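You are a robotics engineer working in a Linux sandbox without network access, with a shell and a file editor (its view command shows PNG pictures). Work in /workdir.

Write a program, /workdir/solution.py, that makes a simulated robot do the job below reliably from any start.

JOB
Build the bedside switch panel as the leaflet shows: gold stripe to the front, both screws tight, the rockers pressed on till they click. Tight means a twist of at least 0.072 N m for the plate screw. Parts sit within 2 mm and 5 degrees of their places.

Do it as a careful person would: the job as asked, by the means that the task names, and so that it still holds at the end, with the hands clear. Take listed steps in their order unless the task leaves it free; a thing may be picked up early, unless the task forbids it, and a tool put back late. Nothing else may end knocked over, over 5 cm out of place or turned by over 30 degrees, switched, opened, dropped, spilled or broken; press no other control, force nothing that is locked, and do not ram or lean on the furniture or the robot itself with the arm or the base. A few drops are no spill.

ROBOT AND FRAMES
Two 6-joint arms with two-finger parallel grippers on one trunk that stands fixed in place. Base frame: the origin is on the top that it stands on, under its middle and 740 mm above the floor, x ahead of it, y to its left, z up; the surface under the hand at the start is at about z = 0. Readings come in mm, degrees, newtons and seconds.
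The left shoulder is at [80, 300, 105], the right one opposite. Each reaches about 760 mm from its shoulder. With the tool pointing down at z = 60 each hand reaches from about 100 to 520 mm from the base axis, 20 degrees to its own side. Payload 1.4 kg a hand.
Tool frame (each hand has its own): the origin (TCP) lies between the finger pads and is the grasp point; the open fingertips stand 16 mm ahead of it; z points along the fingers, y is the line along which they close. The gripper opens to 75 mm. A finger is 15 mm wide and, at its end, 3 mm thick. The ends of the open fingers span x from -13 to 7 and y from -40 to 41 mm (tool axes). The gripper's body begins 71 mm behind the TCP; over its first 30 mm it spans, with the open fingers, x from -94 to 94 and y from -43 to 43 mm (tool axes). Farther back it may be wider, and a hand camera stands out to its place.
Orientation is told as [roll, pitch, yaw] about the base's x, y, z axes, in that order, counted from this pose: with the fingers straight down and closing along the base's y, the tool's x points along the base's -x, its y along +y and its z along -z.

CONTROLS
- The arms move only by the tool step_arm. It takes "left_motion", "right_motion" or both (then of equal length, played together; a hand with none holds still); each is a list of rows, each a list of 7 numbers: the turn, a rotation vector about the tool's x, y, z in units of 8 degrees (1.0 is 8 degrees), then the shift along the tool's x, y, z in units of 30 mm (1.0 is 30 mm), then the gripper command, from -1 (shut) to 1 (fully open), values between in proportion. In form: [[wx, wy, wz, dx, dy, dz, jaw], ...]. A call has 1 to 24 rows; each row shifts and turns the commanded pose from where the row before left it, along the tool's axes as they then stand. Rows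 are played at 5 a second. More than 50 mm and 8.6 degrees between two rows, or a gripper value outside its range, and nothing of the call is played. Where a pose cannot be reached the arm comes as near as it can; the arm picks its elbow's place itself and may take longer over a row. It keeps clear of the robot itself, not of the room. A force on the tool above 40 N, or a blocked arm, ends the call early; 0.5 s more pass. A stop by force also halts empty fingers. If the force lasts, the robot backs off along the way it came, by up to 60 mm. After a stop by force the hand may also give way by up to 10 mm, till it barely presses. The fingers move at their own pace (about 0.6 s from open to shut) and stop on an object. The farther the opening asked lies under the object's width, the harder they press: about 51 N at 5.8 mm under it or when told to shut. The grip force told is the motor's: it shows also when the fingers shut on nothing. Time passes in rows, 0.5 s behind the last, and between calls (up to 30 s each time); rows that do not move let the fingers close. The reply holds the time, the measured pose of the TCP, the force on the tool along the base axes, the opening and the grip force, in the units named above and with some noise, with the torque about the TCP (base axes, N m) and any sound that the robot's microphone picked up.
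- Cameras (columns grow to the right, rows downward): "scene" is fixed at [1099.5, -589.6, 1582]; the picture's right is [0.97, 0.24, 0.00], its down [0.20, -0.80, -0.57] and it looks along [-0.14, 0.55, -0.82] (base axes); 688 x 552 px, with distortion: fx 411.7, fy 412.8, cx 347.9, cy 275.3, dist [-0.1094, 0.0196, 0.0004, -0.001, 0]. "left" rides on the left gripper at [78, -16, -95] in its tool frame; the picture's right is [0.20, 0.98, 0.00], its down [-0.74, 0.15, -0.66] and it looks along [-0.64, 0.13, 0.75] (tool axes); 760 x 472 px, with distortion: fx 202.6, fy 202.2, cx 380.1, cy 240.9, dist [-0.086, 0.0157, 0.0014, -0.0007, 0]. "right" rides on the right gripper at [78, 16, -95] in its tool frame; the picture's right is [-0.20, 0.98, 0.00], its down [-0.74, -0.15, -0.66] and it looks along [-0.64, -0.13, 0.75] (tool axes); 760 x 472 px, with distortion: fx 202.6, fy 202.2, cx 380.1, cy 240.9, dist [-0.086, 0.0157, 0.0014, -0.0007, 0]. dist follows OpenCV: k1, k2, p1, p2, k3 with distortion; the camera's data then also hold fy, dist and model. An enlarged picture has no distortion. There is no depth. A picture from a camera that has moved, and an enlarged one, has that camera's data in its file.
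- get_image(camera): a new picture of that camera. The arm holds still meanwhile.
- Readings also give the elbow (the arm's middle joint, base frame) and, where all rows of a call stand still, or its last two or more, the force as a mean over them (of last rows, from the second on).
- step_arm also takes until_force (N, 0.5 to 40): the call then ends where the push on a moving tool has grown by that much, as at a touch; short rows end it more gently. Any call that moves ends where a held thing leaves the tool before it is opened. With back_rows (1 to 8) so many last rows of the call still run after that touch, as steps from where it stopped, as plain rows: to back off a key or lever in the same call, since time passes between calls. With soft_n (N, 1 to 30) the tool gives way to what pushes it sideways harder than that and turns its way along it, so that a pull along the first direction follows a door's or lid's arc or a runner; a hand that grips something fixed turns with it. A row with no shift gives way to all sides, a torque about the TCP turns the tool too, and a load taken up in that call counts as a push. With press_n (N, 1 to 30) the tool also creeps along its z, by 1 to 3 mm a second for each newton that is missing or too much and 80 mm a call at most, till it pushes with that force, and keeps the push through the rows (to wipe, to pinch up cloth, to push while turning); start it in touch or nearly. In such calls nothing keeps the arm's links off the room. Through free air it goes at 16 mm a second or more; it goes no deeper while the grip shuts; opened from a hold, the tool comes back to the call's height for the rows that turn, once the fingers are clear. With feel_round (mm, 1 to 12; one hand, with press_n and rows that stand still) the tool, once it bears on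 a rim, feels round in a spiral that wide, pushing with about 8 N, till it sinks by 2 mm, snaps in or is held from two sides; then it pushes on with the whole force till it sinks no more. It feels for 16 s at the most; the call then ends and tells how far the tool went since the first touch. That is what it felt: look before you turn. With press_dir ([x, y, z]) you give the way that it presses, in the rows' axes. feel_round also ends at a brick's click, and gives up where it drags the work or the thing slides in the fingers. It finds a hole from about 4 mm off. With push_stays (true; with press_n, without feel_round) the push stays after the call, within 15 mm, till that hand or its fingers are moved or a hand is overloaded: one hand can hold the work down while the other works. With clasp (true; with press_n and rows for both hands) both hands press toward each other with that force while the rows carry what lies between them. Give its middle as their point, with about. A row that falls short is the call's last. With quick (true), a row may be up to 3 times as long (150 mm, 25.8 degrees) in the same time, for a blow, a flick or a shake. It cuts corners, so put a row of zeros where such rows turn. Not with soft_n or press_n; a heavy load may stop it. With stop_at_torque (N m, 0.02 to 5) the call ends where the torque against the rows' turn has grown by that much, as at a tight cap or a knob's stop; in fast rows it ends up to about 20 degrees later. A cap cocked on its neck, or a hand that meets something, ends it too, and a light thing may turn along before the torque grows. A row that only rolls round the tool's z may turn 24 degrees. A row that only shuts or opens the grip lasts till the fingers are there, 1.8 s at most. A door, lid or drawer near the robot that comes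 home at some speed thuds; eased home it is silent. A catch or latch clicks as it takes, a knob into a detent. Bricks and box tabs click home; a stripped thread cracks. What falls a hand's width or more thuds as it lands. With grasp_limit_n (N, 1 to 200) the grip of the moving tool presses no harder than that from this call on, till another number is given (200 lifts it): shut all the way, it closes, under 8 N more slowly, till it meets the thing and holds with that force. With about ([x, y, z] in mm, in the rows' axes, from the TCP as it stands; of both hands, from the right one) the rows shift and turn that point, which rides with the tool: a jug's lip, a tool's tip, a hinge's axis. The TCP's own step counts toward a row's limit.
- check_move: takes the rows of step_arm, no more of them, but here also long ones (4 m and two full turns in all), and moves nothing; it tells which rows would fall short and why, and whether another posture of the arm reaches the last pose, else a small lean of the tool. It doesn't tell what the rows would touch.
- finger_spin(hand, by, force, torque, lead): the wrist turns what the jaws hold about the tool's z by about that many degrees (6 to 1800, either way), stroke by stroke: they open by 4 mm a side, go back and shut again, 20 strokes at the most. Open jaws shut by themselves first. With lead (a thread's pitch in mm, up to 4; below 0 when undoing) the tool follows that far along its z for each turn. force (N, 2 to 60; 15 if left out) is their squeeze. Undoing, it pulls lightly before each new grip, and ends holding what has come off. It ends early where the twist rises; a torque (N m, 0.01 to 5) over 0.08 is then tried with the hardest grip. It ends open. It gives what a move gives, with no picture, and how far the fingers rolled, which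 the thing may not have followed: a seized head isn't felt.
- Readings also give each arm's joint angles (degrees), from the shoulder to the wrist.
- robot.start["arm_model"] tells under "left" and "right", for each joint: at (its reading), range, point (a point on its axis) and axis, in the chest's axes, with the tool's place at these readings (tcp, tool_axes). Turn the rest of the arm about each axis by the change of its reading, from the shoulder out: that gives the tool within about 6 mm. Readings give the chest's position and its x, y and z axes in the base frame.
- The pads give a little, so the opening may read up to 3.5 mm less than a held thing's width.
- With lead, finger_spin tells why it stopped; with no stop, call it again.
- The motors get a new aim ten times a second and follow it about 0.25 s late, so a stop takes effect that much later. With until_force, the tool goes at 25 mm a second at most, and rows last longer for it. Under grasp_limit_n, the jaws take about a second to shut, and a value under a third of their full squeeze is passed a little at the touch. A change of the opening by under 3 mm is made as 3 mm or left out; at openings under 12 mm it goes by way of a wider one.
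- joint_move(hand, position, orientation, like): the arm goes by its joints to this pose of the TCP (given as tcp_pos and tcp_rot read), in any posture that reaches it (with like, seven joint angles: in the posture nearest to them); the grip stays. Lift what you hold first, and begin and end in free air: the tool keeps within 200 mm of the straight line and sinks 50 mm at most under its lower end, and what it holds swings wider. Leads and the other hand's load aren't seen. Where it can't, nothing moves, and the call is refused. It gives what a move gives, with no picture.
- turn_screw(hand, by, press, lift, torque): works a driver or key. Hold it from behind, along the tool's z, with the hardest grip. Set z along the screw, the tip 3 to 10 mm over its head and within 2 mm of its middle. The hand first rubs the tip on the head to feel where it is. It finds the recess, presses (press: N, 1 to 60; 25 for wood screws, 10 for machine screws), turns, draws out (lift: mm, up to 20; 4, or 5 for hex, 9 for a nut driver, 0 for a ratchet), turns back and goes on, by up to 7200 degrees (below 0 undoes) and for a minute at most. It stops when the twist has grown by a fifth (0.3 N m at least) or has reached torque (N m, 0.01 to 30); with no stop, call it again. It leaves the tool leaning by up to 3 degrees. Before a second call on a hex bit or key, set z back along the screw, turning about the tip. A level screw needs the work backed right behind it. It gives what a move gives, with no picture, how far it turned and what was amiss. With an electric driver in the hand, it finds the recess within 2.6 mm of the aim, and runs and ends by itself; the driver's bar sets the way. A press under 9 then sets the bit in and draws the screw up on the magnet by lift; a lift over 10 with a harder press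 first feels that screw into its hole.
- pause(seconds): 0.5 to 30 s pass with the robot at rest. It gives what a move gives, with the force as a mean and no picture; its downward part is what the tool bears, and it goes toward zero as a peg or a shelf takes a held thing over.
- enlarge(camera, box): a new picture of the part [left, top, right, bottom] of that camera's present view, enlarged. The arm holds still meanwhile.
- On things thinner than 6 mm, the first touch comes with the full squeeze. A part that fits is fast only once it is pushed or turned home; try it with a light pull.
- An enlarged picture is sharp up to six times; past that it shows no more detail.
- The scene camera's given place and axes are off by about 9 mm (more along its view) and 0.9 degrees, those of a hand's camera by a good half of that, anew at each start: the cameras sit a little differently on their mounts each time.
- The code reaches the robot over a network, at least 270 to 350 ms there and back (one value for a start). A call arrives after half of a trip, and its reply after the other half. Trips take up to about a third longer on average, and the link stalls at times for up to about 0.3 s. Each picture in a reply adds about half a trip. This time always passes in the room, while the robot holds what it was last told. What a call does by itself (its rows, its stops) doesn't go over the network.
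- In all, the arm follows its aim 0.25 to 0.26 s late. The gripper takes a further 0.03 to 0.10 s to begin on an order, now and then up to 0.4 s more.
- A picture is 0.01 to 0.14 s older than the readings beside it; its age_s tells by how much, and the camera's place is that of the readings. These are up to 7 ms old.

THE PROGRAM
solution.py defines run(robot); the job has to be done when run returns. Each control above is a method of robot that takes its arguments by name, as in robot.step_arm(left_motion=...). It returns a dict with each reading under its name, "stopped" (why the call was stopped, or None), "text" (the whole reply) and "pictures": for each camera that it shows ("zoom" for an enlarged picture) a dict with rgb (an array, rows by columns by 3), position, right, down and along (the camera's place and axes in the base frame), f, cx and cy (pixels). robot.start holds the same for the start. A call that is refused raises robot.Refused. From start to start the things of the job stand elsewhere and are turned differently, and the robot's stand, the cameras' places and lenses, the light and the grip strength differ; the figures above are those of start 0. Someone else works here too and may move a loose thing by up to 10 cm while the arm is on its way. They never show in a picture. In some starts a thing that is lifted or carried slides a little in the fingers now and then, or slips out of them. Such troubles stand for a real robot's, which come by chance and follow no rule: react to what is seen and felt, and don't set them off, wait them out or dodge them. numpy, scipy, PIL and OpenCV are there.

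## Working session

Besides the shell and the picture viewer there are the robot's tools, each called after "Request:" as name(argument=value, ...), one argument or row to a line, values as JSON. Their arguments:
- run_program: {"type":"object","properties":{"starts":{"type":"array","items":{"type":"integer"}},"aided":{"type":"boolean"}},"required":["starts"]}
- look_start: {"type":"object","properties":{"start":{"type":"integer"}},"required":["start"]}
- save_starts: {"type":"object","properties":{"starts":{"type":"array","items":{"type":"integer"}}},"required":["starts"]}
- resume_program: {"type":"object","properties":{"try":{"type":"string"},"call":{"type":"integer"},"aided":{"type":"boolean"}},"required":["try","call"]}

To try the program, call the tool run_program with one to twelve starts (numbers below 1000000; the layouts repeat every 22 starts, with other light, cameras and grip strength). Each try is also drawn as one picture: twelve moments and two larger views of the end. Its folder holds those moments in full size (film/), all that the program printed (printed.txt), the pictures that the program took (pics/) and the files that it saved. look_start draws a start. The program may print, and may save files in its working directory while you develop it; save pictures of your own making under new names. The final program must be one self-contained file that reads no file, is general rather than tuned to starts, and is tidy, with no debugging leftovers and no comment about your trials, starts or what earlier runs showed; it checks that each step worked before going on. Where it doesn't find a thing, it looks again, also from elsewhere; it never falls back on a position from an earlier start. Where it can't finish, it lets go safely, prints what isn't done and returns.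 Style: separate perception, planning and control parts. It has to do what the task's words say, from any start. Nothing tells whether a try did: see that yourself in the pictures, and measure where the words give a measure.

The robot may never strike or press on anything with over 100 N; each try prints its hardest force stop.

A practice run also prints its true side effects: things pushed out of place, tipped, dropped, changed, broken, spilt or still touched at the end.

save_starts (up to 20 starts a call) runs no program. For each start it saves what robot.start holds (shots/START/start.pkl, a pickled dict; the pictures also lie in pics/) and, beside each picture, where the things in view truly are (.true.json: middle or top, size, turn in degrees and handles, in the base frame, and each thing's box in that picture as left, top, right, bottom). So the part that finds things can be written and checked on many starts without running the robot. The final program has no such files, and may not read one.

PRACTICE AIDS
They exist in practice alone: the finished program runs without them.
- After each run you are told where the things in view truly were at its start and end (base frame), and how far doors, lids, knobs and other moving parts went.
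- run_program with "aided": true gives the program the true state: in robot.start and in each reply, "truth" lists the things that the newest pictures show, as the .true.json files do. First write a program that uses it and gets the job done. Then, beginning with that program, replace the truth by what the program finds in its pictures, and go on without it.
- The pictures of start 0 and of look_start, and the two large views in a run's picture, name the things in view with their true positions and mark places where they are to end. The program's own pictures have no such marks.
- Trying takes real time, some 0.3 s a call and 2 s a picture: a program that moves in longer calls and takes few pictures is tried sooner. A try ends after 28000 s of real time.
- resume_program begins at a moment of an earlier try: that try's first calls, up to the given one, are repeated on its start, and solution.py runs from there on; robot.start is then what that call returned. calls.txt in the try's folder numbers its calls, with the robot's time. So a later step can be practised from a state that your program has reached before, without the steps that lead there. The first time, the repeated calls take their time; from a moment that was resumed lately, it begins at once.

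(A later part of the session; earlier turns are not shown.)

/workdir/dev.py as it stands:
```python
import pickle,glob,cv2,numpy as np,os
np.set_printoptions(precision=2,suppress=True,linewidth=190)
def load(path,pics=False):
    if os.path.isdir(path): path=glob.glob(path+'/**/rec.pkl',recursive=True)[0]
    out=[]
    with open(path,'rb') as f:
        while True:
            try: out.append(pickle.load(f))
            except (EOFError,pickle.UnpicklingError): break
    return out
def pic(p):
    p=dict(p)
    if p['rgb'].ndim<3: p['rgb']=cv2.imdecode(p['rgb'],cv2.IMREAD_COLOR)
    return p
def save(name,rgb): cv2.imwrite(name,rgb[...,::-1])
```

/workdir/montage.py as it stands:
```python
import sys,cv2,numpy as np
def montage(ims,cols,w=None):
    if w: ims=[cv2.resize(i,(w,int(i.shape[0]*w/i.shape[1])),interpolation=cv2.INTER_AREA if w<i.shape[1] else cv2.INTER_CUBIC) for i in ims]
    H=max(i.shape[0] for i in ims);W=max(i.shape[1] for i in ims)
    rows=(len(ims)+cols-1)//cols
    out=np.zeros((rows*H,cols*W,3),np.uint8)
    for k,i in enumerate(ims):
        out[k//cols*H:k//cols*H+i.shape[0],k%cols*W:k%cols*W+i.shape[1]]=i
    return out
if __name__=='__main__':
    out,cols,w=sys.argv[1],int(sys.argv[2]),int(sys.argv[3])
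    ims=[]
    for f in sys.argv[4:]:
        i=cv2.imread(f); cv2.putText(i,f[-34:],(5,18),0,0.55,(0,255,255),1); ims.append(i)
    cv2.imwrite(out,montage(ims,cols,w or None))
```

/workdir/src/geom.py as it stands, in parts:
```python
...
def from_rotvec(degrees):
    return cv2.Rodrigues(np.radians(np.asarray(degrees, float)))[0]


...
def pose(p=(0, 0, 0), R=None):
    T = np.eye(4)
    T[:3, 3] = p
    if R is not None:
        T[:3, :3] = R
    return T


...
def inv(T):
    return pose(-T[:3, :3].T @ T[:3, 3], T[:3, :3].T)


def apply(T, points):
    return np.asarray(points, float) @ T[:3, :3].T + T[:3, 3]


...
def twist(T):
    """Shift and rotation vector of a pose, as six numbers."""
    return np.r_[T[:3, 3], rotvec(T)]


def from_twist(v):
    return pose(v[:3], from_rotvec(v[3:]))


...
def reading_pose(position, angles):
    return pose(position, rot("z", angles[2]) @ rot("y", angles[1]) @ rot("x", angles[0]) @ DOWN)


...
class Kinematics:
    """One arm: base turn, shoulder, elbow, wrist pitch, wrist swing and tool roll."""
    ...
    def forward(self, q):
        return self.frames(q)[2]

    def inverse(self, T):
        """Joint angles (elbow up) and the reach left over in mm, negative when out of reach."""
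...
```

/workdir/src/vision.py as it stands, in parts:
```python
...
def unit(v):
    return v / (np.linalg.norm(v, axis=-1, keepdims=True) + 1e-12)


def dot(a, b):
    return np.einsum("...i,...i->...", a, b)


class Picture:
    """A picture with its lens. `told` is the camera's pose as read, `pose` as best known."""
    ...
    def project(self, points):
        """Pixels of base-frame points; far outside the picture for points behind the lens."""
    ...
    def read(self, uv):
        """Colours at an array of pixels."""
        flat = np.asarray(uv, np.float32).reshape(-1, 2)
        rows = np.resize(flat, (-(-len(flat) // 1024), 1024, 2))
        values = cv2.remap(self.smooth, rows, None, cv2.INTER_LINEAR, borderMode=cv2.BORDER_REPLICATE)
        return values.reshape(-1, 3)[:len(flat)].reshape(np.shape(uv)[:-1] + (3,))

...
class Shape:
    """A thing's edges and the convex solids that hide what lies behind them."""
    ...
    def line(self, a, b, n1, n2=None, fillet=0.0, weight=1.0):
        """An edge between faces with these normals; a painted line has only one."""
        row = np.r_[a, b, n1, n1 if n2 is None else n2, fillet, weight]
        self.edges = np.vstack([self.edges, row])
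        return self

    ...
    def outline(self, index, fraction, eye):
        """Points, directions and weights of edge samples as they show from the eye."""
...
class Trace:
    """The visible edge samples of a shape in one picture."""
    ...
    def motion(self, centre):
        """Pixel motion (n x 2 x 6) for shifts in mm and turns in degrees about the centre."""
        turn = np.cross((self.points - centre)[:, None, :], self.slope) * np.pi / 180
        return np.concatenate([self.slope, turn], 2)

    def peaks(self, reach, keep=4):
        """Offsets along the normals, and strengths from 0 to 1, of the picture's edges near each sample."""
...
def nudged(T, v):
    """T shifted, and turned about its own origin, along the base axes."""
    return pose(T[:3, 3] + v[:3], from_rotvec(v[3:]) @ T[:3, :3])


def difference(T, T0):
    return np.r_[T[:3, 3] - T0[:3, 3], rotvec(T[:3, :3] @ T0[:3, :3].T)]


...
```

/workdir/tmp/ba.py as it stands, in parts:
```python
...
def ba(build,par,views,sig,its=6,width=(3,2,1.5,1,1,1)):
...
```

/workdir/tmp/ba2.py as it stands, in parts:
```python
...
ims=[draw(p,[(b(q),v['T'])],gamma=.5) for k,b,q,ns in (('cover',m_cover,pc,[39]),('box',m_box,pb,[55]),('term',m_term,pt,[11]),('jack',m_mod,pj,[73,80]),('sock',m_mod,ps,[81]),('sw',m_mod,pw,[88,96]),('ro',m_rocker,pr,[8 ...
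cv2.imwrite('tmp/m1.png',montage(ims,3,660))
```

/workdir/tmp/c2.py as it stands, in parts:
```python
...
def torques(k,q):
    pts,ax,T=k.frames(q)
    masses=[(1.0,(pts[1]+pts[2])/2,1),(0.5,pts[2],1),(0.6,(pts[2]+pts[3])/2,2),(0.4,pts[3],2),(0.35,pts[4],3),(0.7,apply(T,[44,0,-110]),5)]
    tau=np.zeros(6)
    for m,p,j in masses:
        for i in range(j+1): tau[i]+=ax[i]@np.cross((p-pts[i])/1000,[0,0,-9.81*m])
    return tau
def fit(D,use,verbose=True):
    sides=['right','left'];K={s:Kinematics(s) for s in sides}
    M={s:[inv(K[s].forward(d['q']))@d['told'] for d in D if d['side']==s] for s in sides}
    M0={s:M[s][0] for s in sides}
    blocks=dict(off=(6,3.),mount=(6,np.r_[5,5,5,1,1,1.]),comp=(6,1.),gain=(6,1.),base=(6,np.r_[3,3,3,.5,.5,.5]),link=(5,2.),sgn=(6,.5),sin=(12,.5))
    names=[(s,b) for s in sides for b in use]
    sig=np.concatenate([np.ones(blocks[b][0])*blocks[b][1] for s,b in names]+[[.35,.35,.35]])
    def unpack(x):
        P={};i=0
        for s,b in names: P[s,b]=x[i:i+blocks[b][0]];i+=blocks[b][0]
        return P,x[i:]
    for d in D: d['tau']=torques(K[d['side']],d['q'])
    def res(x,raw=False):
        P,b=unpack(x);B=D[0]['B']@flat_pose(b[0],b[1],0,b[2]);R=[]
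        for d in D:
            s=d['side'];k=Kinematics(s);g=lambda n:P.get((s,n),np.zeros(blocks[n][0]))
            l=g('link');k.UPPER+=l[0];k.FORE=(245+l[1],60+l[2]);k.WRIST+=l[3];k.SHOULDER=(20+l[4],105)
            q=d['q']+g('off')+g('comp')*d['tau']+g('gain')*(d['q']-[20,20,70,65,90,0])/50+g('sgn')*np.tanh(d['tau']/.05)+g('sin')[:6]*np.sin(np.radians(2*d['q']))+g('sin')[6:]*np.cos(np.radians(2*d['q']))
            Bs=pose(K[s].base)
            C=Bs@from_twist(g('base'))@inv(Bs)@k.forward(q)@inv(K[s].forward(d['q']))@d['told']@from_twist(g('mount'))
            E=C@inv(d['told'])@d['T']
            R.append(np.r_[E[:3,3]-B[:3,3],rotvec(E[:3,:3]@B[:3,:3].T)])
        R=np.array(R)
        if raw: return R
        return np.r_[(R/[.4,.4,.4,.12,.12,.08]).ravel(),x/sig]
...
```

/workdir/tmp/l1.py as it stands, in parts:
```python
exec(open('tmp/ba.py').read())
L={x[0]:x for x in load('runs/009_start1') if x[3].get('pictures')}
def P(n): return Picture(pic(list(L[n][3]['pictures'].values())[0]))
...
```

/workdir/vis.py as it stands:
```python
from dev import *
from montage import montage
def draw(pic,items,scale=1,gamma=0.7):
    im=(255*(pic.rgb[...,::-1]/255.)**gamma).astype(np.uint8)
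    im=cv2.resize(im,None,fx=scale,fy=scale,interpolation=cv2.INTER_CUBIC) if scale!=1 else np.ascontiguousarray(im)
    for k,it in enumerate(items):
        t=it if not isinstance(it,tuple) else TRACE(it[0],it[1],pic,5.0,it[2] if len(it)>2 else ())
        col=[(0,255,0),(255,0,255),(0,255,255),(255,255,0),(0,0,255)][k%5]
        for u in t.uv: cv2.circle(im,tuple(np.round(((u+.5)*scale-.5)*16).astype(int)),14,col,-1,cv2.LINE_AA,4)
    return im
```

```bash
cd /workdir && cat > tmp/c3.py <<'E'
exec(open('tmp/c2.py').read().split("if __name__")[0])
def cmds(run):
    L=load(run);cmd={};out={}
    for n,name,kw,r,_ in L:
        if name=='joint_move': cmd[kw['hand']]=reading_pose(kw['position'],kw['orientation'])
        if name=='step_arm':
            for s in ('left','right'):
                for row in kw.get(s+'_motion',[]): cmd[s]=cmd[s]@pose(np.array(row[3:6])*30,from_rotvec(np.array(row[:3])*8))
                if r['stopped'] and s+'_motion' in kw: cmd[s]=reading_pose(r[s+'_tcp_pos'],r[s+'_tcp_rot'])
        out[n]=dict(cmd)
    return out
import dev
np.set_printoptions(precision=2,suppress=True,linewidth=190)
for st in '137':
    D=[d for d in pickle.load(open(f'data/c008_{st}.pkl','rb')) if d['sup']>0.45]
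    C=cmds('runs/008_start'+st)
    for d in D:
        k=Kinematics(d['side']);d['lag']=k.inverse(C[d['n']][d['side']])[0]-d['q']
        d['tau']=torques(k,d['q'])
    pickle.dump(D,open(f'data/c008_{st}.pkl','wb'))
    if st=='1':
        R=fit(D,['off','mount','comp'],False)
        for d,r in zip(D[:30],R): print(d['n'],d['lag'],d['tau'][1:5].round(1),r)
E
OMP_NUM_THREADS=1 ./py tmp/c3.py
```

```text
['off', 'mount', 'comp'] rms [0.94 1.17 0.68 0.14 0.15 0.16] med [0.57 0.64 0.35 0.1  0.13 0.1 ]
23 [-0.17 -0.89 -0.77  0.49 -0.93 -1.05] [ 7.8  4.7  0.4 -0.4] [-0.33  0.66  0.3   0.21  0.18  0.08]
27 [-0.61 -1.93  1.58 -0.35 -1.08  1.34] [ 6.4  3.8 -0.4  0.3] [-0.35  0.05 -0.74 -0.09  0.   -0.06]
31 [ 0.47  2.95 -1.6   1.48  1.3   1.41] [8.4 4.5 0.3 0.5] [ 0.08 -0.11  0.13 -0.1   0.16  0.1 ]
35 [-0.45 -1.92  1.37 -0.12 -0.96 -1.25] [ 7.7  4.1 -0.3  0. ] [-0.21 -0.32  0.46  0.03  0.03  0.03]
39 [ 0.02  0.03 -0.1   0.02  0.02  0.01] [ 8.   3.8 -0.1  0.3] [0.19 1.1  0.14 0.16 0.21 0.16]
43 [-0.39 -1.17  0.05  0.93 -1.2  -1.32] [ 7.1  4.1  0.  -0.2] [-0.11 -0.11 -0.64  0.02  0.06  0.1 ]
47 [-0.54  1.23 -1.32 -0.68  0.77 -1.48] [ 8.1  4.4  0.2 -0.3] [ 0.45  0.09 -1.48 -0.14  0.05  0.03]
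51 [ 0.39 -1.13  0.1  -0.25  1.39  1.26] [ 5.4  4.3  0.2 -0.3] [-0.09 -0.55  0.09  0.1  -0.19 -0.08]
55 [ 0.58  1.27 -1.41 -0.14  1.01  1.42] [7.8 4.6 0.3 0.2] [-1.04  0.69 -0.03 -0.03  0.14 -0.03]
60 [-0.51  0.98 -0.4   0.47 -0.8  -1.13] [ 9.5  4.5  0.5 -0.3] [1.1  0.31 0.04 0.07 0.28 0.02]
64 [ 0.45 -0.92  0.85 -1.01  1.01  1.46] [ 4.8  4.8  0.5 -0.4] [-0.44 -0.1  -0.22  0.15 -0.2  -0.03]
68 [-0.49  1.08 -1.51  1.36 -0.87  0.78] [ 6.   4.6  0.3 -0.3] [-0.9  -0.45 -1.56 -0.02  0.15 -0.16]
72 [ 0.16  0.7  -0.81  0.89  0.74  0.94] [ 5.7  4.2 -0.  -0.3] [-1.71  0.44 -1.03 -0.18  0.03  0.11]
76 [-0.08  0.13 -0.99 -1.33  0.74 -1.35] [ 5.7  4.3  0.1 -0.4] [ 0.8  -0.02  1.69  0.24 -0.14  0.14]
80 [-0.53  1.07 -1.24  1.04  0.48  0.95] [ 7.5  4.  -0.1  0.1] [ 1.9  -2.34 -0.34 -0.06  0.18 -0.29]
84 [-0.55 -1.46  1.14 -1.21 -0.75 -1.46] [ 6.5  4.6  0.4 -0.6] [ 0.32 -1.8   0.36  0.15  0.06 -0.14]
88 [ 0.22  1.08  1.09  0.05 -1.    1.28] [ 6.8  4.2 -0.  -0.4] [-1.27  0.64  0.65  0.14  0.15  0.2 ]
92 [-0.55 -0.78 -1.04 -1.33 -1.26  0.98] [ 7.   4.4  0.1 -0.1] [ 0.72 -0.41  0.81  0.26 -0.02 -0.2 ]
96 [-0.43  1.05 -0.57  0.8  -1.27  0.99] [ 8.6  3.7 -0.3  0.3] [ 0.87  0.18 -0.12 -0.15  0.31 -0.06]
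100 [-0.09  1.1  -1.09 -1.02  1.16  0.94] [8.6 4.5 0.3 0.3] [ 0.75  0.07  0.84  0.07  0.12 -0.19]
104 [ 0.29 -1.71 -1.34  1.27 -1.39 -1.32] [7.  4.3 0.1 0. ] [0.21 0.64 1.69 0.52 0.03 0.38]
108 [-0.31  1.05 -1.26 -0.39 -0.83 -0.86] [ 8.3  4.8  0.6 -0.4] [ 0.01 -0.13 -0.24  0.11  0.18 -0.01]
124 [ 0.43 -1.38  1.2  -1.67 -0.01 -0.9 ] [ 5.3  4.5  0.2 -0.3] [-0.28 -0.16 -0.19  0.1   0.09 -0.18]
128 [ 0.33  1.15 -1.04  0.91 -1.12 -1.28] [ 7.2  4.5  0.1 -0.4] [-2.02 -1.8  -1.06 -0.17  0.16 -0.26]
132 [ 0.28  1.55 -1.71  1.28  0.71  1.31] [ 8.1  4.1 -0.2 -0.1] [-0.43 -0.75 -0.22  0.06  0.01 -0.01]
136 [-0.24 -1.36  1.16 -1.28 -0.81 -0.74] [ 6.   4.7  0.4 -0.3] [ 0.5   1.36  0.42 -0.06  0.1   0.04]
140 [-0.39  1.27 -1.12  0.75 -1.23 -0.94] [ 9.5  4.5  0.2 -0.4] [ 0.49  1.13 -0.04 -0.02 -0.09  0.08]
144 [-0.38 -1.64  1.31 -0.54  0.91  1.21] [ 6.7  4.2 -0.  -0. ] [ 1.41  3.13 -0.22  0.13  0.09  0.27]
148 [ 0.12 -1.53  0.98 -1.05  0.8  -0.95] [ 6.2  4.6  0.2 -0.3] [-0.56 -0.26  0.99 -0.02 -0.02 -0.07]
152 [-0.25  0.81 -0.14  0.12 -1.26  1.2 ] [ 8.5  3.8 -0.3  0.3] [ 0.26  1.56  0.02 -0.13  0.24  0.25]
```

```bash
cd /workdir && sed -i "s/sin=(12,.5))/sin=(12,.5),lash=(6,.3),drag=(6,.3))/; s/q=d\['q'\]+g('off')/q=d['q']+g('lash')*np.tanh(d['lag']\/.2)+g('off')/" tmp/c2.py && cat > tmp/c4.py <<'E'
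exec(open('tmp/c2.py').read().split("if __name__")[0])
for st in '137':
    D=pickle.load(open(f'data/c008_{st}.pkl','rb'))
    for d in D: d['q']=Kinematics(d['side']).inverse(Kinematics(d['side']).forward(d['q']))[0]
    fit(D,['off','mount','comp','lash','sgn'])
E
OMP_NUM_THREADS=1 ./py tmp/c4.py
```

```text
['off', 'mount', 'comp', 'lash', 'sgn'] rms [0.46 0.59 0.58 0.14 0.11 0.06] med [0.2  0.31 0.21 0.09 0.1  0.04]
    ('right', 'off') [ 1.25 -1.34  1.55 -3.3   0.01 -2.14]
    ('right', 'mount') [-1.8  -3.5   5.04 -0.22 -0.05 -0.54]
    ('right', 'comp') [-0.    0.07 -0.07  0.2   0.21 -0.52]
    ('right', 'lash') [-0.12 -0.04 -0.02 -0.04 -0.07 -0.1 ]
    ('right', 'sgn') [-0.   -0.03  0.04  0.04  0.02  0.1 ]
    ('left', 'off') [-1.12  0.36  0.52  1.59  0.22  1.38]
    ('left', 'mount') [ 1.03  1.45 -7.55 -0.28  0.43 -0.68]
    ('left', 'comp') [ 0.   -0.   -0.17  0.34  0.1  -0.66]
    ('left', 'lash') [-0.21 -0.08  0.   -0.01 -0.1  -0.08]
    ('left', 'sgn') [0.   0.01 0.01 0.05 0.06 0.07]
    box [6.15 2.48 1.59]
['off', 'mount', 'comp', 'lash', 'sgn'] rms [0.47 0.8  0.75 0.18 0.09 0.08] med [0.19 0.33 0.57 0.12 0.05 0.05]
    ('right', 'off') [ 1.1  -0.74  1.32  0.8   0.2  -1.69]
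    ('right', 'mount') [ 4.86  0.6   2.48  0.33 -0.35 -0.8 ]
    ('right', 'comp') [ 0.    0.05 -0.2   0.34  0.49 -0.13]
    ('right', 'lash') [-0.18 -0.07  0.   -0.02 -0.09 -0.12]
    ('right', 'sgn') [-0.   -0.02  0.03  0.04  0.05  0.02]
    ('left', 'off') [-0.94  0.54  0.64  4.23  0.69 -1.66]
    ('left', 'mount') [-3.2   0.22 -0.2  -0.15  0.12  0.39]
    ('left', 'comp') [-0.   -0.   -0.15  1.21  0.25 -0.26]
    ('left', 'lash') [-0.2  -0.09  0.03  0.01 -0.1  -0.06]
    ('left', 'sgn') [ 0.    0.01  0.02 -0.16  0.02  0.05]
    box [12.36 -0.13  0.78]
['off', 'mount', 'comp', 'lash', 'sgn'] rms [0.44 0.66 0.31 0.1  0.1  0.08] med [0.2  0.26 0.16 0.07 0.05 0.05]
    ('right', 'off') [ 0.51 -0.46  1.59 -0.74  1.08  1.06]
    ('right', 'mount') [-3.56  5.65  0.86  1.18  0.49 -0.21]
    ('right', 'comp') [-0.    0.01 -0.24  0.47  0.31  0.03]
    ('right', 'lash') [-0.1  -0.02 -0.02 -0.03  0.   -0.06]
    ('right', 'sgn') [ 0.   -0.01  0.04 -0.01  0.01 -0.02]
    ('left', 'off') [ 0.56 -0.14 -0.56  0.19  1.32 -1.89]
    ('left', 'mount') [ 2.64 -3.56 -2.07  0.32 -0.23  0.49]
    ('left', 'comp') [-0.    0.02  0.12  0.43 -0.08  0.28]
    ('left', 'lash') [-0.22 -0.06 -0.02 -0.05 -0.09 -0.12]
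    ('left', 'sgn') [-0.   -0.   -0.02 -0.04  0.18 -0.11]
    box [0.13 0.3  0.35]
```

```bash
cd /workdir && cat > tmp/c4.py <<'E'
exec(open('tmp/c2.py').read().split("if __name__")[0])
for st in '137':
    D=pickle.load(open(f'data/c008_{st}.pkl','rb'))
    fit(D,['off','mount','comp','lash','base'])
    fit(D,['off','mount','comp','lash','link'],False)
    fit(D,['off','mount','comp','lash','gain','sin'],False)
    fit(D,['off','mount','lash','base'],False)
E
OMP_NUM_THREADS=1 ./py tmp/c4.py | grep -v lash\'\)
```

```text
['off', 'mount', 'comp', 'lash', 'base'] rms [0.37 0.44 0.28 0.08 0.06 0.07] med [0.21 0.21 0.16 0.05 0.03 0.03]
    ('right', 'off') [ 0.18 -0.29  0.48 -2.88 -0.32 -2.11]
    ('right', 'mount') [-1.66 -3.15  5.35 -0.15 -0.1  -0.36]
    ('right', 'comp') [ 0.    0.04 -0.03  0.17  0.25  0.11]
    ('right', 'base') [-7.89 -0.62 -1.77 -0.28 -0.65  0.  ]
    ('left', 'off') [-0.22 -0.18  0.78  1.79  0.11  1.27]
    ('left', 'mount') [ 1.02  1.94 -8.5  -0.29  0.35 -0.74]
    ('left', 'comp') [ 0.    0.05 -0.11  0.38  0.35 -0.01]
    ('left', 'base') [ 7.22 -0.32 -3.01  0.   -0.55  0.01]
    box [0.01 0.01 0.52]
['off', 'mount', 'comp', 'lash', 'link'] rms [0.5  0.6  0.57 0.15 0.08 0.07] med [0.26 0.4  0.18 0.08 0.06 0.04]
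['off', 'mount', 'comp', 'lash', 'gain', 'sin'] rms [0.44 0.43 0.59 0.14 0.1  0.07] med [0.25 0.24 0.19 0.08 0.09 0.04]
['off', 'mount', 'lash', 'base'] rms [0.38 0.5  0.33 0.1  0.08 0.06] med [0.24 0.18 0.24 0.05 0.03 0.04]
['off', 'mount', 'comp', 'lash', 'base'] rms [0.46 0.6  0.28 0.09 0.07 0.07] med [0.25 0.2  0.13 0.05 0.03 0.04]
    ('right', 'off') [ 0.11  0.11 -0.11  1.07 -0.07 -1.81]
    ('right', 'mount') [ 4.82  1.18  2.21  0.35 -0.38 -0.62]
    ('right', 'comp') [-0.    0.04  0.02  0.24  0.49  0.06]
    ('right', 'base') [ 5.98 -0.69 -1.98 -0.06 -0.71  0.  ]
    ('left', 'off') [-0.08  0.5  -0.26  4.9   0.19 -1.55]
    ('left', 'mount') [-3.    0.64 -1.22 -0.01  0.13  0.48]
    ('left', 'comp') [-0.    0.07  0.04  0.51  0.64 -0.01]
    ('left', 'base') [20.67 -0.89 -5.37  0.04 -1.28  0.  ]
    box [ 0.08  0.03 -0.14]
['off', 'mount', 'comp', 'lash', 'link'] rms [0.52 0.75 0.69 0.19 0.1  0.07] med [0.23 0.33 0.49 0.12 0.05 0.05]
['off', 'mount', 'comp', 'lash', 'gain', 'sin'] rms [0.46 0.69 0.65 0.16 0.08 0.08] med [0.18 0.28 0.32 0.08 0.04 0.05]
['off', 'mount', 'lash', 'base'] rms [0.5  0.63 0.41 0.11 0.11 0.07] med [0.26 0.32 0.24 0.06 0.06 0.04]
['off', 'mount', 'comp', 'lash', 'base'] rms [0.38 0.54 0.17 0.06 0.06 0.07] med [0.17 0.33 0.14 0.04 0.04 0.04]
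    ('right', 'off') [ 0.12  0.2   0.09 -0.67  0.79  0.76]
    ('right', 'mount') [-4.19  4.93  0.76  1.16  0.47  0.16]
    ('right', 'comp') [-0.    0.04  0.03  0.28  0.53 -0.06]
    ('right', 'base') [-1.31  0.94 -0.32 -0.2  -0.8   0.  ]
    ('left', 'off') [ 0.58 -0.55  0.34  0.44  1.46 -1.73]
    ('left', 'mount') [ 3.29 -2.66 -3.33  0.22 -0.49  0.59]
    ('left', 'comp') [ 0.    0.05 -0.03  0.31  0.52 -0.09]
    ('left', 'base') [ 3.28 -1.91 -2.87 -0.11 -0.21 -0.02]
    box [-0.01  0.01  0.21]
['off', 'mount', 'comp', 'lash', 'link'] rms [0.44 0.69 0.3  0.1  0.1  0.08] med [0.19 0.21 0.16 0.08 0.05 0.05]
['off', 'mount', 'comp', 'lash', 'gain', 'sin'] rms [0.31 0.55 0.29 0.09 0.09 0.08] med [0.15 0.22 0.15 0.06 0.05 0.06]
['off', 'mount', 'lash', 'base'] rms [0.35 0.61 0.28 0.08 0.09 0.07] med [0.22 0.29 0.16 0.05 0.04 0.03]
```

```bash
cd /workdir
./py - <<'E'
from dev import *
from montage import montage
ims=[]
for s in '13':
  L=load('runs/008_start'+s)
  zs=[x for i,x in enumerate(L) if x[1]=='enlarge' and x[2]['camera']!='scene' and L[i-1][1]=='step_arm' ]
  for x in zs:
    i=pic(x[3]['pictures']['zoom'])['rgb'][...,::-1].copy();i=(255*(i/255.)**.55).astype(np.uint8);cv2.putText(i,f"{s} {x[0]} {x[2]}",(5,18),0,0.6,(0,255,255),1);ims.append(i)
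cv2.imwrite('tmp/m1.png',montage(ims[:9],3,640))
E
```

```text
(no output)
```

View /workdir/tmp/m1.png

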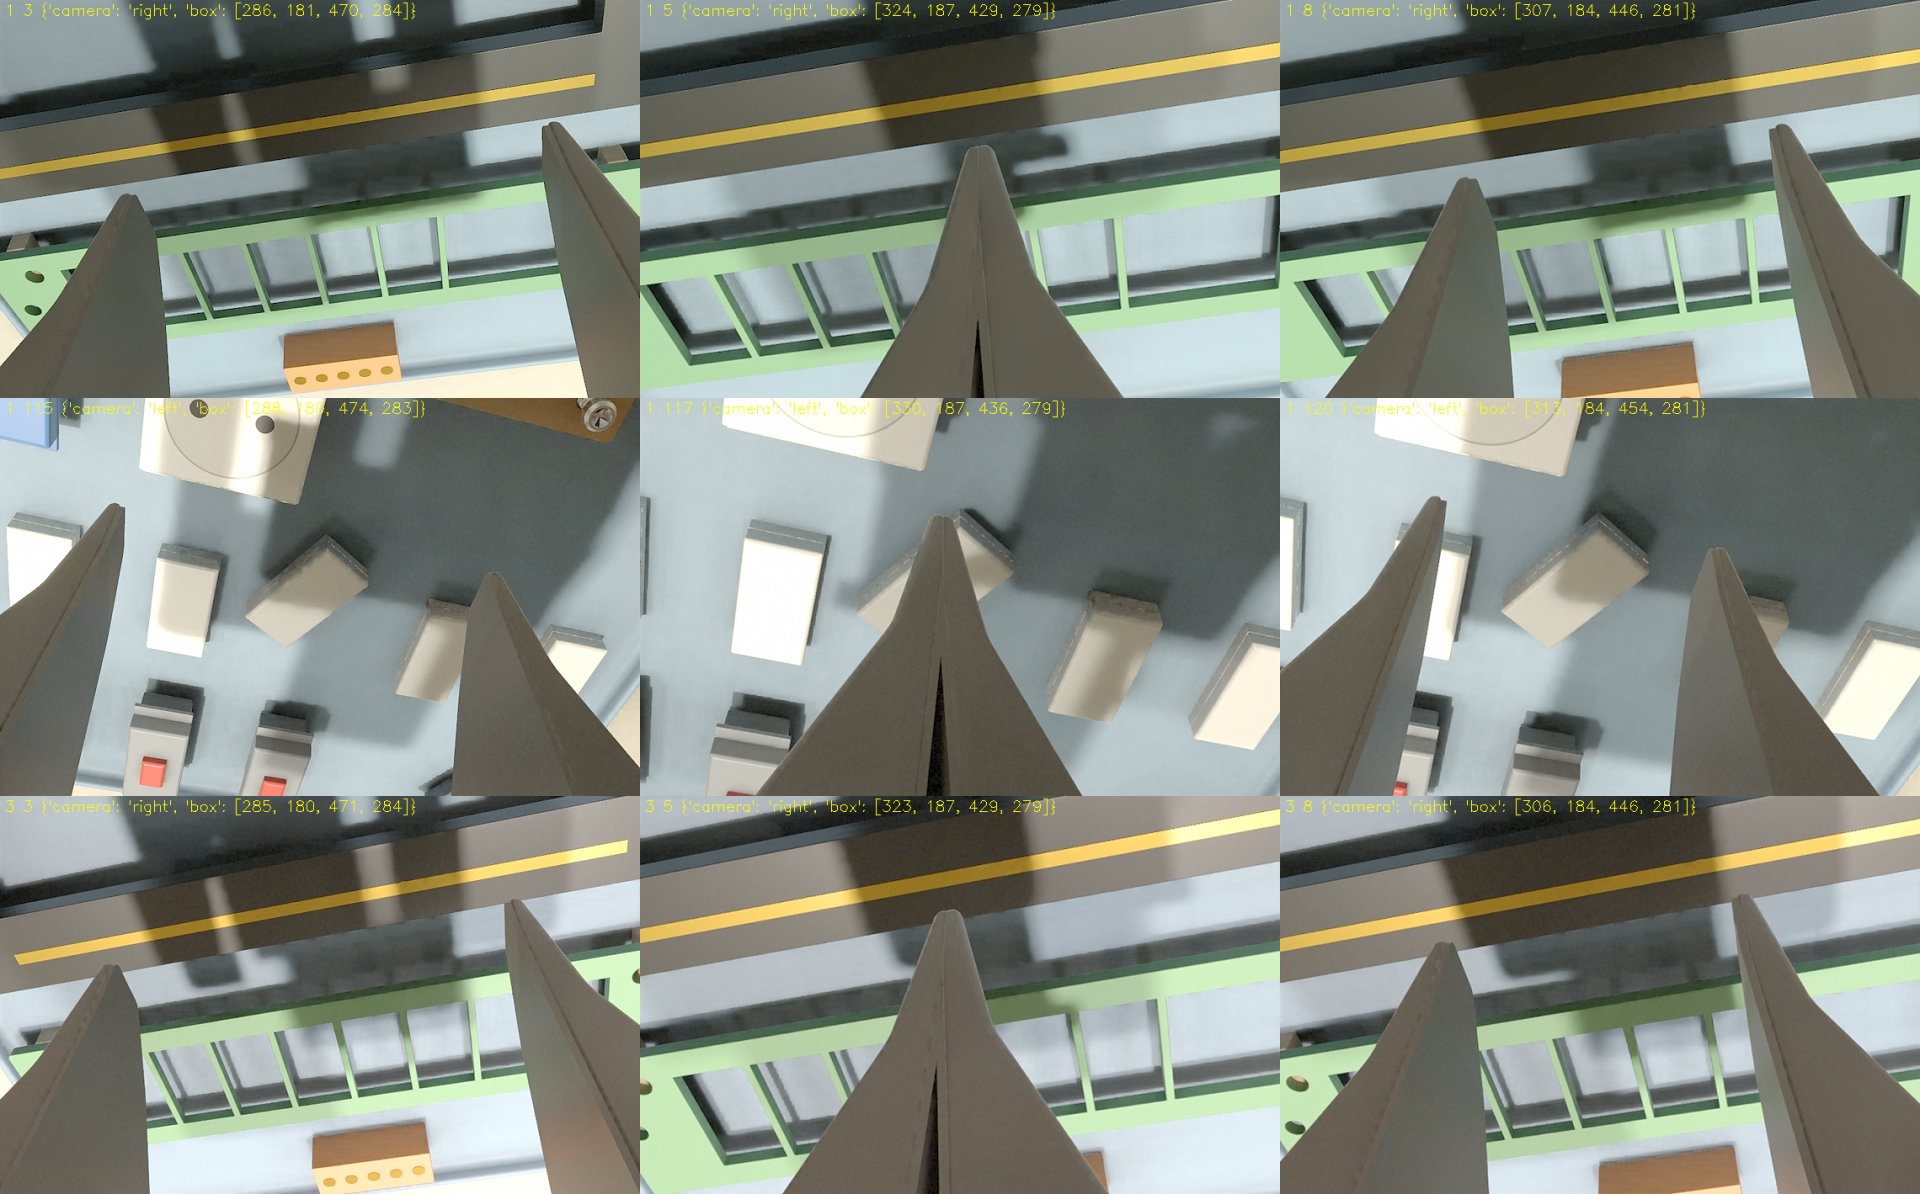

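```bash
cd /workdir && cat > tmp/f1.py <<'E'
exec(open('tmp/ba.py').read())
MOUNT={('1','right'):[-1.66,-3.15,5.35,-.15,-.1,-.36],('1','left'):[1.02,1.94,-8.5,-.29,.35,-.74],('3','right'):[4.82,1.18,2.21,.35,-.38,-.62],('3','left'):[-3,.64,-1.22,0,.13,.48],('7','right'):[-4.19,4.93,.76,1.16,.47,.16],('7','left'):[3.29,-2.66,-3.33,.22,-.49,.59]}
S={}
for st in '137':
    L=load('runs/008_start'+st)
    for i,x in enumerate(L):
        if x[1]=='enlarge' and x[2]['camera']!='scene' and L[i-1][1]=='step_arm':
            side=x[2]['camera'];r=L[i-1][3];p=Picture(pic(x[3]['pictures']['zoom']))
            r0=L[0][3];M=inv(reading_pose(r0[side+'_tcp_pos'],r0[side+'_tcp_rot']))@Picture(pic(r0['pictures'][side])).told
            p.pose=M@from_twist(np.array(MOUNT[st,side]));p.w=r[side+'_width'];p.M=M
            S.setdefault((st,side),[]).append(p)
if __name__=='__main__':
  for k,v in S.items(): print(k,[p.w for p in v],twist(v[0].M))
  def tri(key,obs):
    def res(v): return np.concatenate([S[key][i].project([v[0],sg*(v[1]+S[key][i].w/2),v[2]])-(np.array(uv)-(640*i,oy))*760/640 for i,sg,uv,oy in obs])
    r=least_squares(res,[0,3,10]);print(r.x,r.fun)
  k=('1','right')
  tri(k,[(0,-1,(121,198),0),(0,1,(560,125),0),(1,-1,(966,150),0),(1,1,(993,149),0),(2,-1,(1458,181),0),(2,1,(1787,127),0)])
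  tri(k,[(0,-1,(62,318),0),(1,-1,(931,275),0),(1,1,(1034,277),0),(2,1,(1860,240),0)])
  tri(k,[(0,-1,(137,196),0),(0,1,(542,127),0),(2,-1,(1477,180),0),(2,1,(1769,130),0)])
  tri(k,[(0,-1,(155,232),0),(0,1,(545,172),0),(2,-1,(1495,220),0)])
  k=('3','right')
  tri(k,[(0,-1,(63,1044),796),(1,-1,(891,1043),796),(1,1,(992,1024),796),(2,1,(1811,1000),796),(0,1,(594,991),796)])
  tri(k,[(0,-1,(137,1005),796),(0,1,(506,938),796),(2,-1,(1472,988),796)])
E
./py tmp/f1.py
```

```text
('1', 'right') [75.0, 0.0, 45.4] [ 78.24  16.49 -94.6  -29.53 -36.11  96.92]
('1', 'left') [75.0, 0.0, 45.2] [ 77.71 -16.97 -93.77 -34.46 -27.89  74.72]
('3', 'right') [75.0, 0.0, 45.0] [ 77.82  16.48 -93.89 -29.59 -36.13  96.85]
('3', 'left') [75.0, 0.0, 45.1] [ 77.83 -17.07 -93.7  -34.41 -27.83  74.71]
('7', 'right') [75.0, 0.0, 44.9] [ 77.78  16.59 -94.44 -29.59 -36.28  96.75]
('7', 'left') [75.0, 0.0, 45.5] [ 78.   -16.71 -93.79 -34.42 -27.96  74.57]
[ 6.65  2.44 12.53] [-1.24 -1.32 -5.6   0.21 -6.84  3.65  0.71 -1.69 -0.43  0.51 -4.56  0.96]
[  5.36   6.91 -12.81] [ -1.03 -16.05  -8.97  15.69   0.59  -5.69 -10.56   5.3 ]
[ 4.23  0.72 15.76] [ 0.13 -1.52 -1.48  1.52 -1.45 -0.91  0.77  1.03]
[-7.56  1.85 18.69] [ 1.64 -1.75 -2.06 -2.42 -2.52  4.08]
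[ 0.36  8.47 -3.82] [ -9.66  22.89  -8.9   -4.1   15.    -2.81 -11.61  -1.03 -25.22  -5.16]
[-9.22  2.64 24.9 ] [ 2.51 -4.91 -0.71  5.65 -4.26 -0.56]
```

```bash
cd /workdir && cat > tmp/f2.py <<'E'
exec(open('tmp/f1.py').read().split("if __name__")[0])
def m_fing(p,w):
    s=Shape();n=unit(np.array([1,0,-1.]))
    for k in (-1,1):
        V=lambda x,y,z:(x,k*(w/2+y),z)
        C=V(p['cx'],p['cy'],12);B=V(p['bx'],p['by'],p['bz']);A=V(p['ax'],p['ay'],-35)
        s.line(C,B,n);s.line(B,A,n)
        s.line(V(p['tx'],0.6,p['tz']),V(p['tx'],2.0,p['tz']),n,weight=2)
        if w>20:
            s.line(V(p['ex'],0,13),V(p['fx'],0,-15),n)
            s.line(V(p['dx'],0,16),V(p['ex']+1,0,16),n)
    return s
P=dict(cx=6,cy=2.8,bx=7,by=7,bz=-10,ax=10,ay=18,tx=4.5,tz=15.6,ex=-9,fx=-22,dx=3)
def baf(par,T,its,width):
    names=list(par);p0=dict(par);keys=list(S);K=len(names)
    for it in range(its):
        N=K+6*len(keys);H=np.zeros((N,N));g=np.zeros(N);w=width[min(it,len(width)-1)];sup=[]
        for i,n in enumerate(names): H[i,i]+=1/25;g[i]-=(par[n]-p0[n])/25
        for vi,key in enumerate(keys):
            idx=np.r_[:K,K+6*vi+np.arange(6)];st=np.r_[[1/.8**2]*3,[1/.25**2]*3]
            H[idx[K:],idx[K:]]+=st;g[idx[K:]]-=st*difference(T[key],np.eye(4))
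            for p in S[key]:
                s=m_fing(par,p.w);pert=[m_fing(dict(par,**{n:par[n]+.02}),p.w) for n in names]
                t=Trace(s,T[key],p,4.0);eye=apply(inv(T[key]),p.pose[:3,3])
                Jn=np.einsum('ni,nij->nj',t.normal,t.motion(T[key][:3,3]))
                Jp=np.stack([dot(Jn[:,:3],apply(T[key],q.outline(t.index,t.fraction,eye)[0])-t.points)/.02 for q in pert],1)
                off,st=t.peaks(int(2.5*w)+1)
                b=st*np.exp(-.5*(off/w)**2);sup.append(b.max(1).mean());b/=b.sum(1,keepdims=True)+.3
                tr=t.weight*b.sum(1)/(3*w*w);tg=(b*off).sum(1)/(b.sum(1)+1e-9)
                J=np.c_[Jp,Jn];H[np.ix_(idx,idx)]+=J.T@(J*tr[:,None]);g[idx]+=J.T@(tr*tg)
        d=np.linalg.solve(H,g)*1.3;sd=np.sqrt(np.diag(np.linalg.inv(H)))
        for i,n in enumerate(names): par[n]+=d[i]
        for vi,key in enumerate(keys): T[key]=nudged(T[key],d[K+6*vi:K+6*vi+6])
    print(' '.join(f'{n}={par[n]:.2f}({sd[i]:.2f})' for i,n in enumerate(names)),np.round(sup,2))
    for k in keys: print(k,difference(T[k],np.eye(4)))
T={k:np.eye(4) for k in S}
baf(P,T,24,(12,12,10,10,8,8,6,6,5,5,4,4,3,3,2,2,1.5))
cv2.imwrite('tmp/m1.png',montage([draw(p,[(m_fing(P,p.w),T[k])],gamma=.55) for k in list(S)[1:4] for p in S[k]],3,640))
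E
./py tmp/f2.py
```

```text
cx=8.27(0.33) cy=2.06(0.04) bx=9.03(0.33) by=6.44(0.04) bz=-14.32(0.17) ax=10.39(0.34) ay=14.12(0.08) tx=8.52(0.95) tz=13.03(1.38) ex=-7.94(0.36) fx=-28.72(0.38) dx=3.00(5.00) [0.67 0.78 0.6  0.69 0.77 0.57 0.7  0.72 0.59 0.68 0.8  0.57 0.72 0.71 0.61 0.6  0.76 0.61]
('1', 'right') [ 0.11  0.64 -2.41  0.59 -0.07  0.08]
('1', 'left') [-0.3  -1.32 -1.78 -0.8  -0.09 -0.75]
('3', 'right') [-0.22  1.51  0.3   0.76  0.09  0.89]
('3', 'left') [ 0.43 -1.32  0.07 -0.94 -0.02 -0.64]
('7', 'right') [-0.13  0.25 -1.44  0.54  0.17 -0.39]
('7', 'left') [ 0.14 -0.76 -1.79 -0.57 -0.12 -0.47]
```

View /workdir/tmp/m1.png

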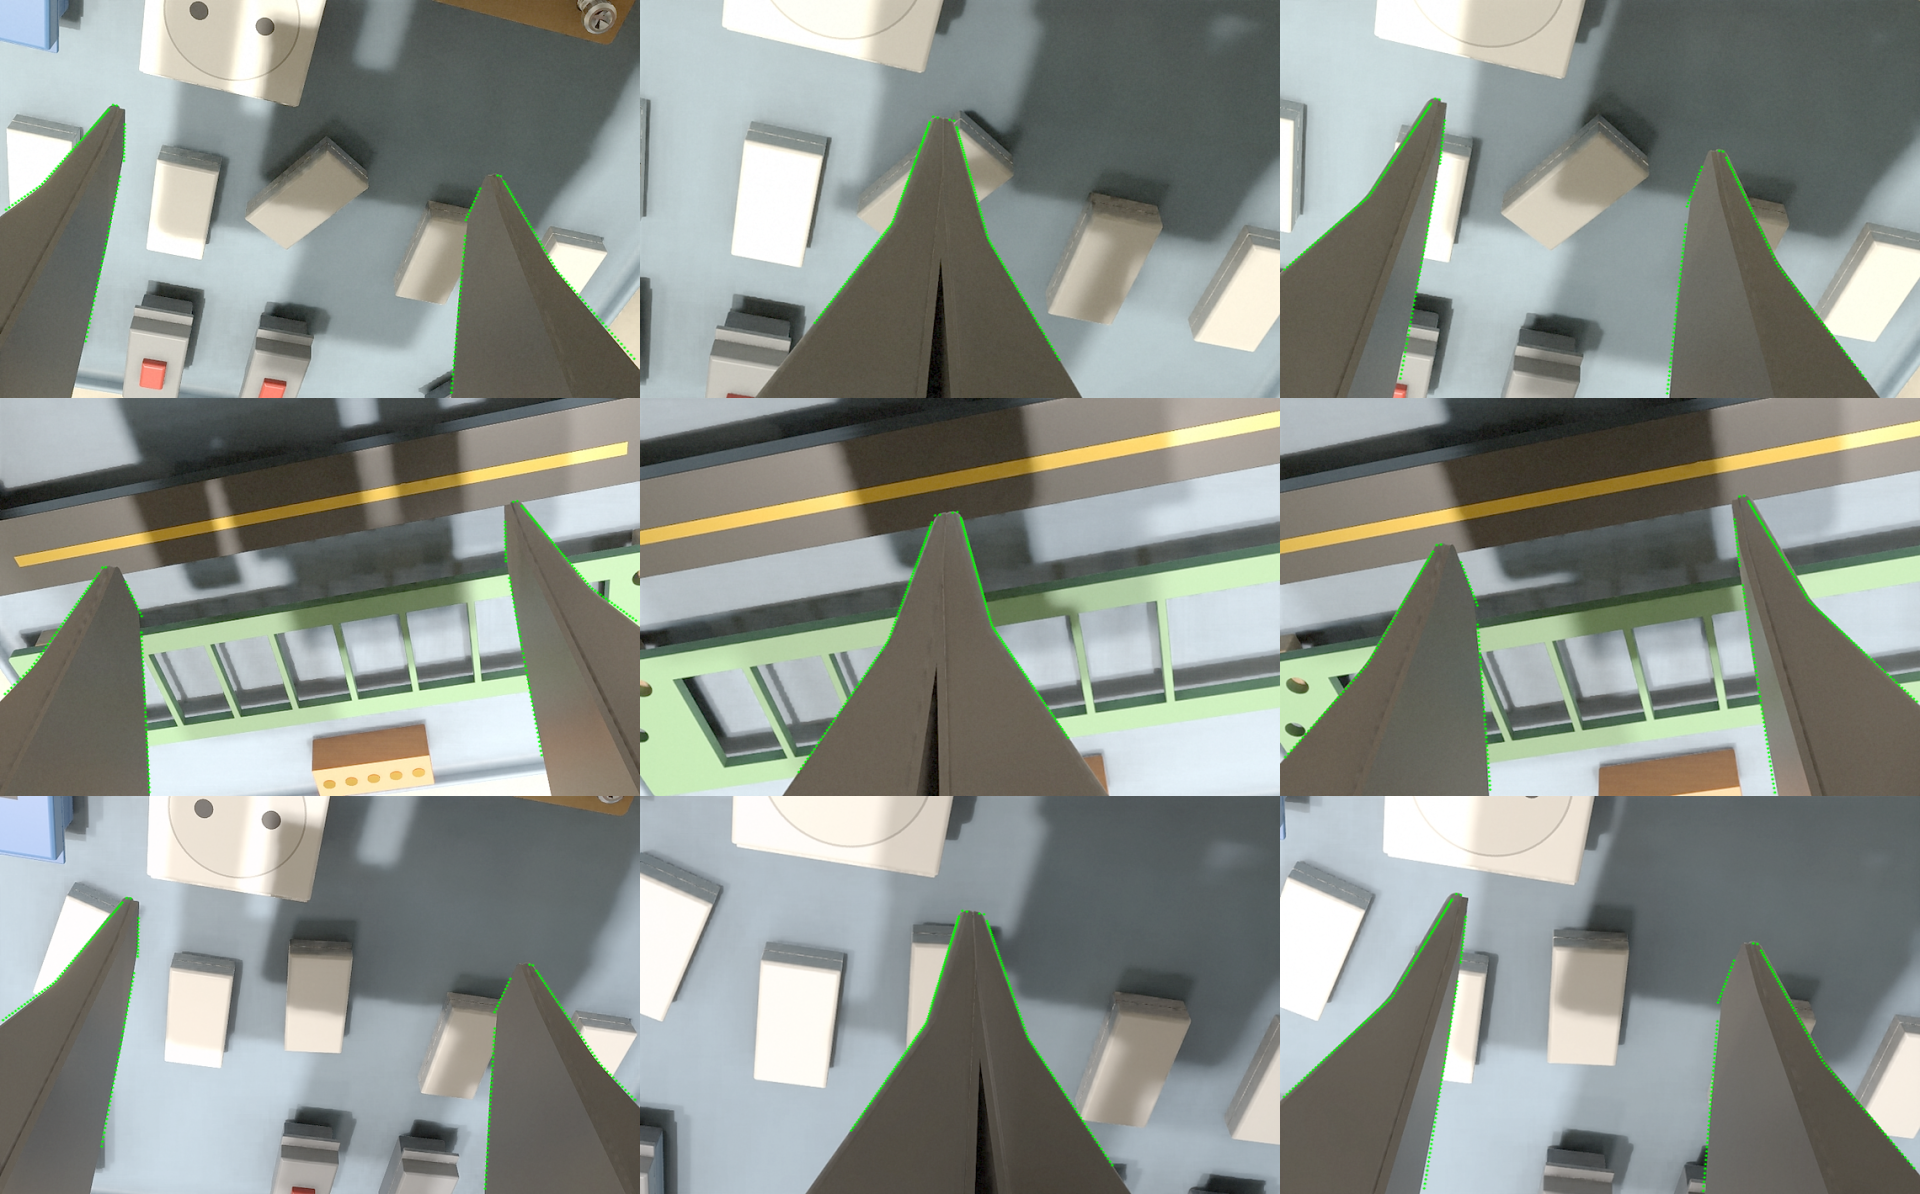

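```bash
cd /workdir && ./py - <<'E'
s=open('tmp/f2.py').read()
a=s.index('def m_fing');b=s.index('def baf')
new='''def m_fing(p,w):
    s=Shape()
    for k in (-1,1):
        V=lambda x,y,z:np.array((x,k*(w/2+y),z))
        near=[V(p['cx'],p['cy'],13),V(p['bx'],p['by'],p['bz']),V(p['ax'],p['ay'],-35)]
        far=[V(p['ex'],p['ey'],14),V(p['gx'],p['gy'],p['bz']),V(p['hx'],p['hy'],-35)]
        back=unit(np.array([-1,0,.7]))
        for i in (0,1):
            out=unit(np.cross(near[i+1]-near[i],far[i]-near[i]));out*=np.sign(out[1])*k
            s.line(near[i],near[i+1],X,out,0.5)
            s.line(far[i],far[i+1],back,out,0.5)
        s.line(V(p['tx'],0.6,p['tz']),V(p['tx'],2.0,p['tz']),X,Z,weight=3)
        if w>20:
            s.line(V(p['ex'],0,13),V(p['fx'],0,-15),-k*Y,back)
            s.line(V(4,0,p['dz']),V(p['ex']+1,0,p['dz']),-k*Y,Z)
    return s
P=dict(cx=7,cy=2.5,bx=8,by=6.7,bz=-14,ax=10,ay=14.3,tx=6,tz=15.6,ex=-7.5,fx=-28,dz=16,ey=2.5,gx=-27,gy=6.7,hx=-40,hy=14)
'''
s=s[:a]+new+s[b:]
s=s.replace("H[i,i]+=1/25;g[i]-=(par[n]-p0[n])/25","k=1/(.3 if n in('tz','dz') else 3)**2;H[i,i]+=k;g[i]-=(par[n]-p0[n])*k")
open('tmp/f2.py','w').write(s)
E
./py tmp/f2.py
```

```text
cx=8.50(0.33) cy=1.97(0.07) bx=9.28(0.32) by=6.68(0.05) bz=-15.29(0.27) ax=10.64(0.34) ay=13.99(0.11) tx=6.55(0.40) tz=15.50(0.29) ex=-7.35(0.39) fx=-28.57(0.40) dz=15.44(0.22) ey=5.88(0.09) gx=-27.10(2.88) gy=4.97(0.27) hx=-40.00(3.00) hy=14.00(3.00) [0.66 0.68 0.59 0.68 0.63 0.53 0.67 0.58 0.63 0.68 0.62 0.53 0.71 0.59 0.62 0.59 0.64 0.61]
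('1', 'right') [ 0.12  0.68 -2.06  0.54 -0.18  0.11]
('1', 'left') [-0.27 -1.35 -1.37 -0.77 -0.1  -0.8 ]
('3', 'right') [-0.13  1.57  0.7   0.68  0.18  0.89]
('3', 'left') [ 0.46 -1.33  0.51 -0.93  0.02 -0.65]
('7', 'right') [-0.14  0.24 -0.89  0.55  0.24 -0.4 ]
('7', 'left') [ 0.15 -0.8  -1.41 -0.5  -0.19 -0.52]
```

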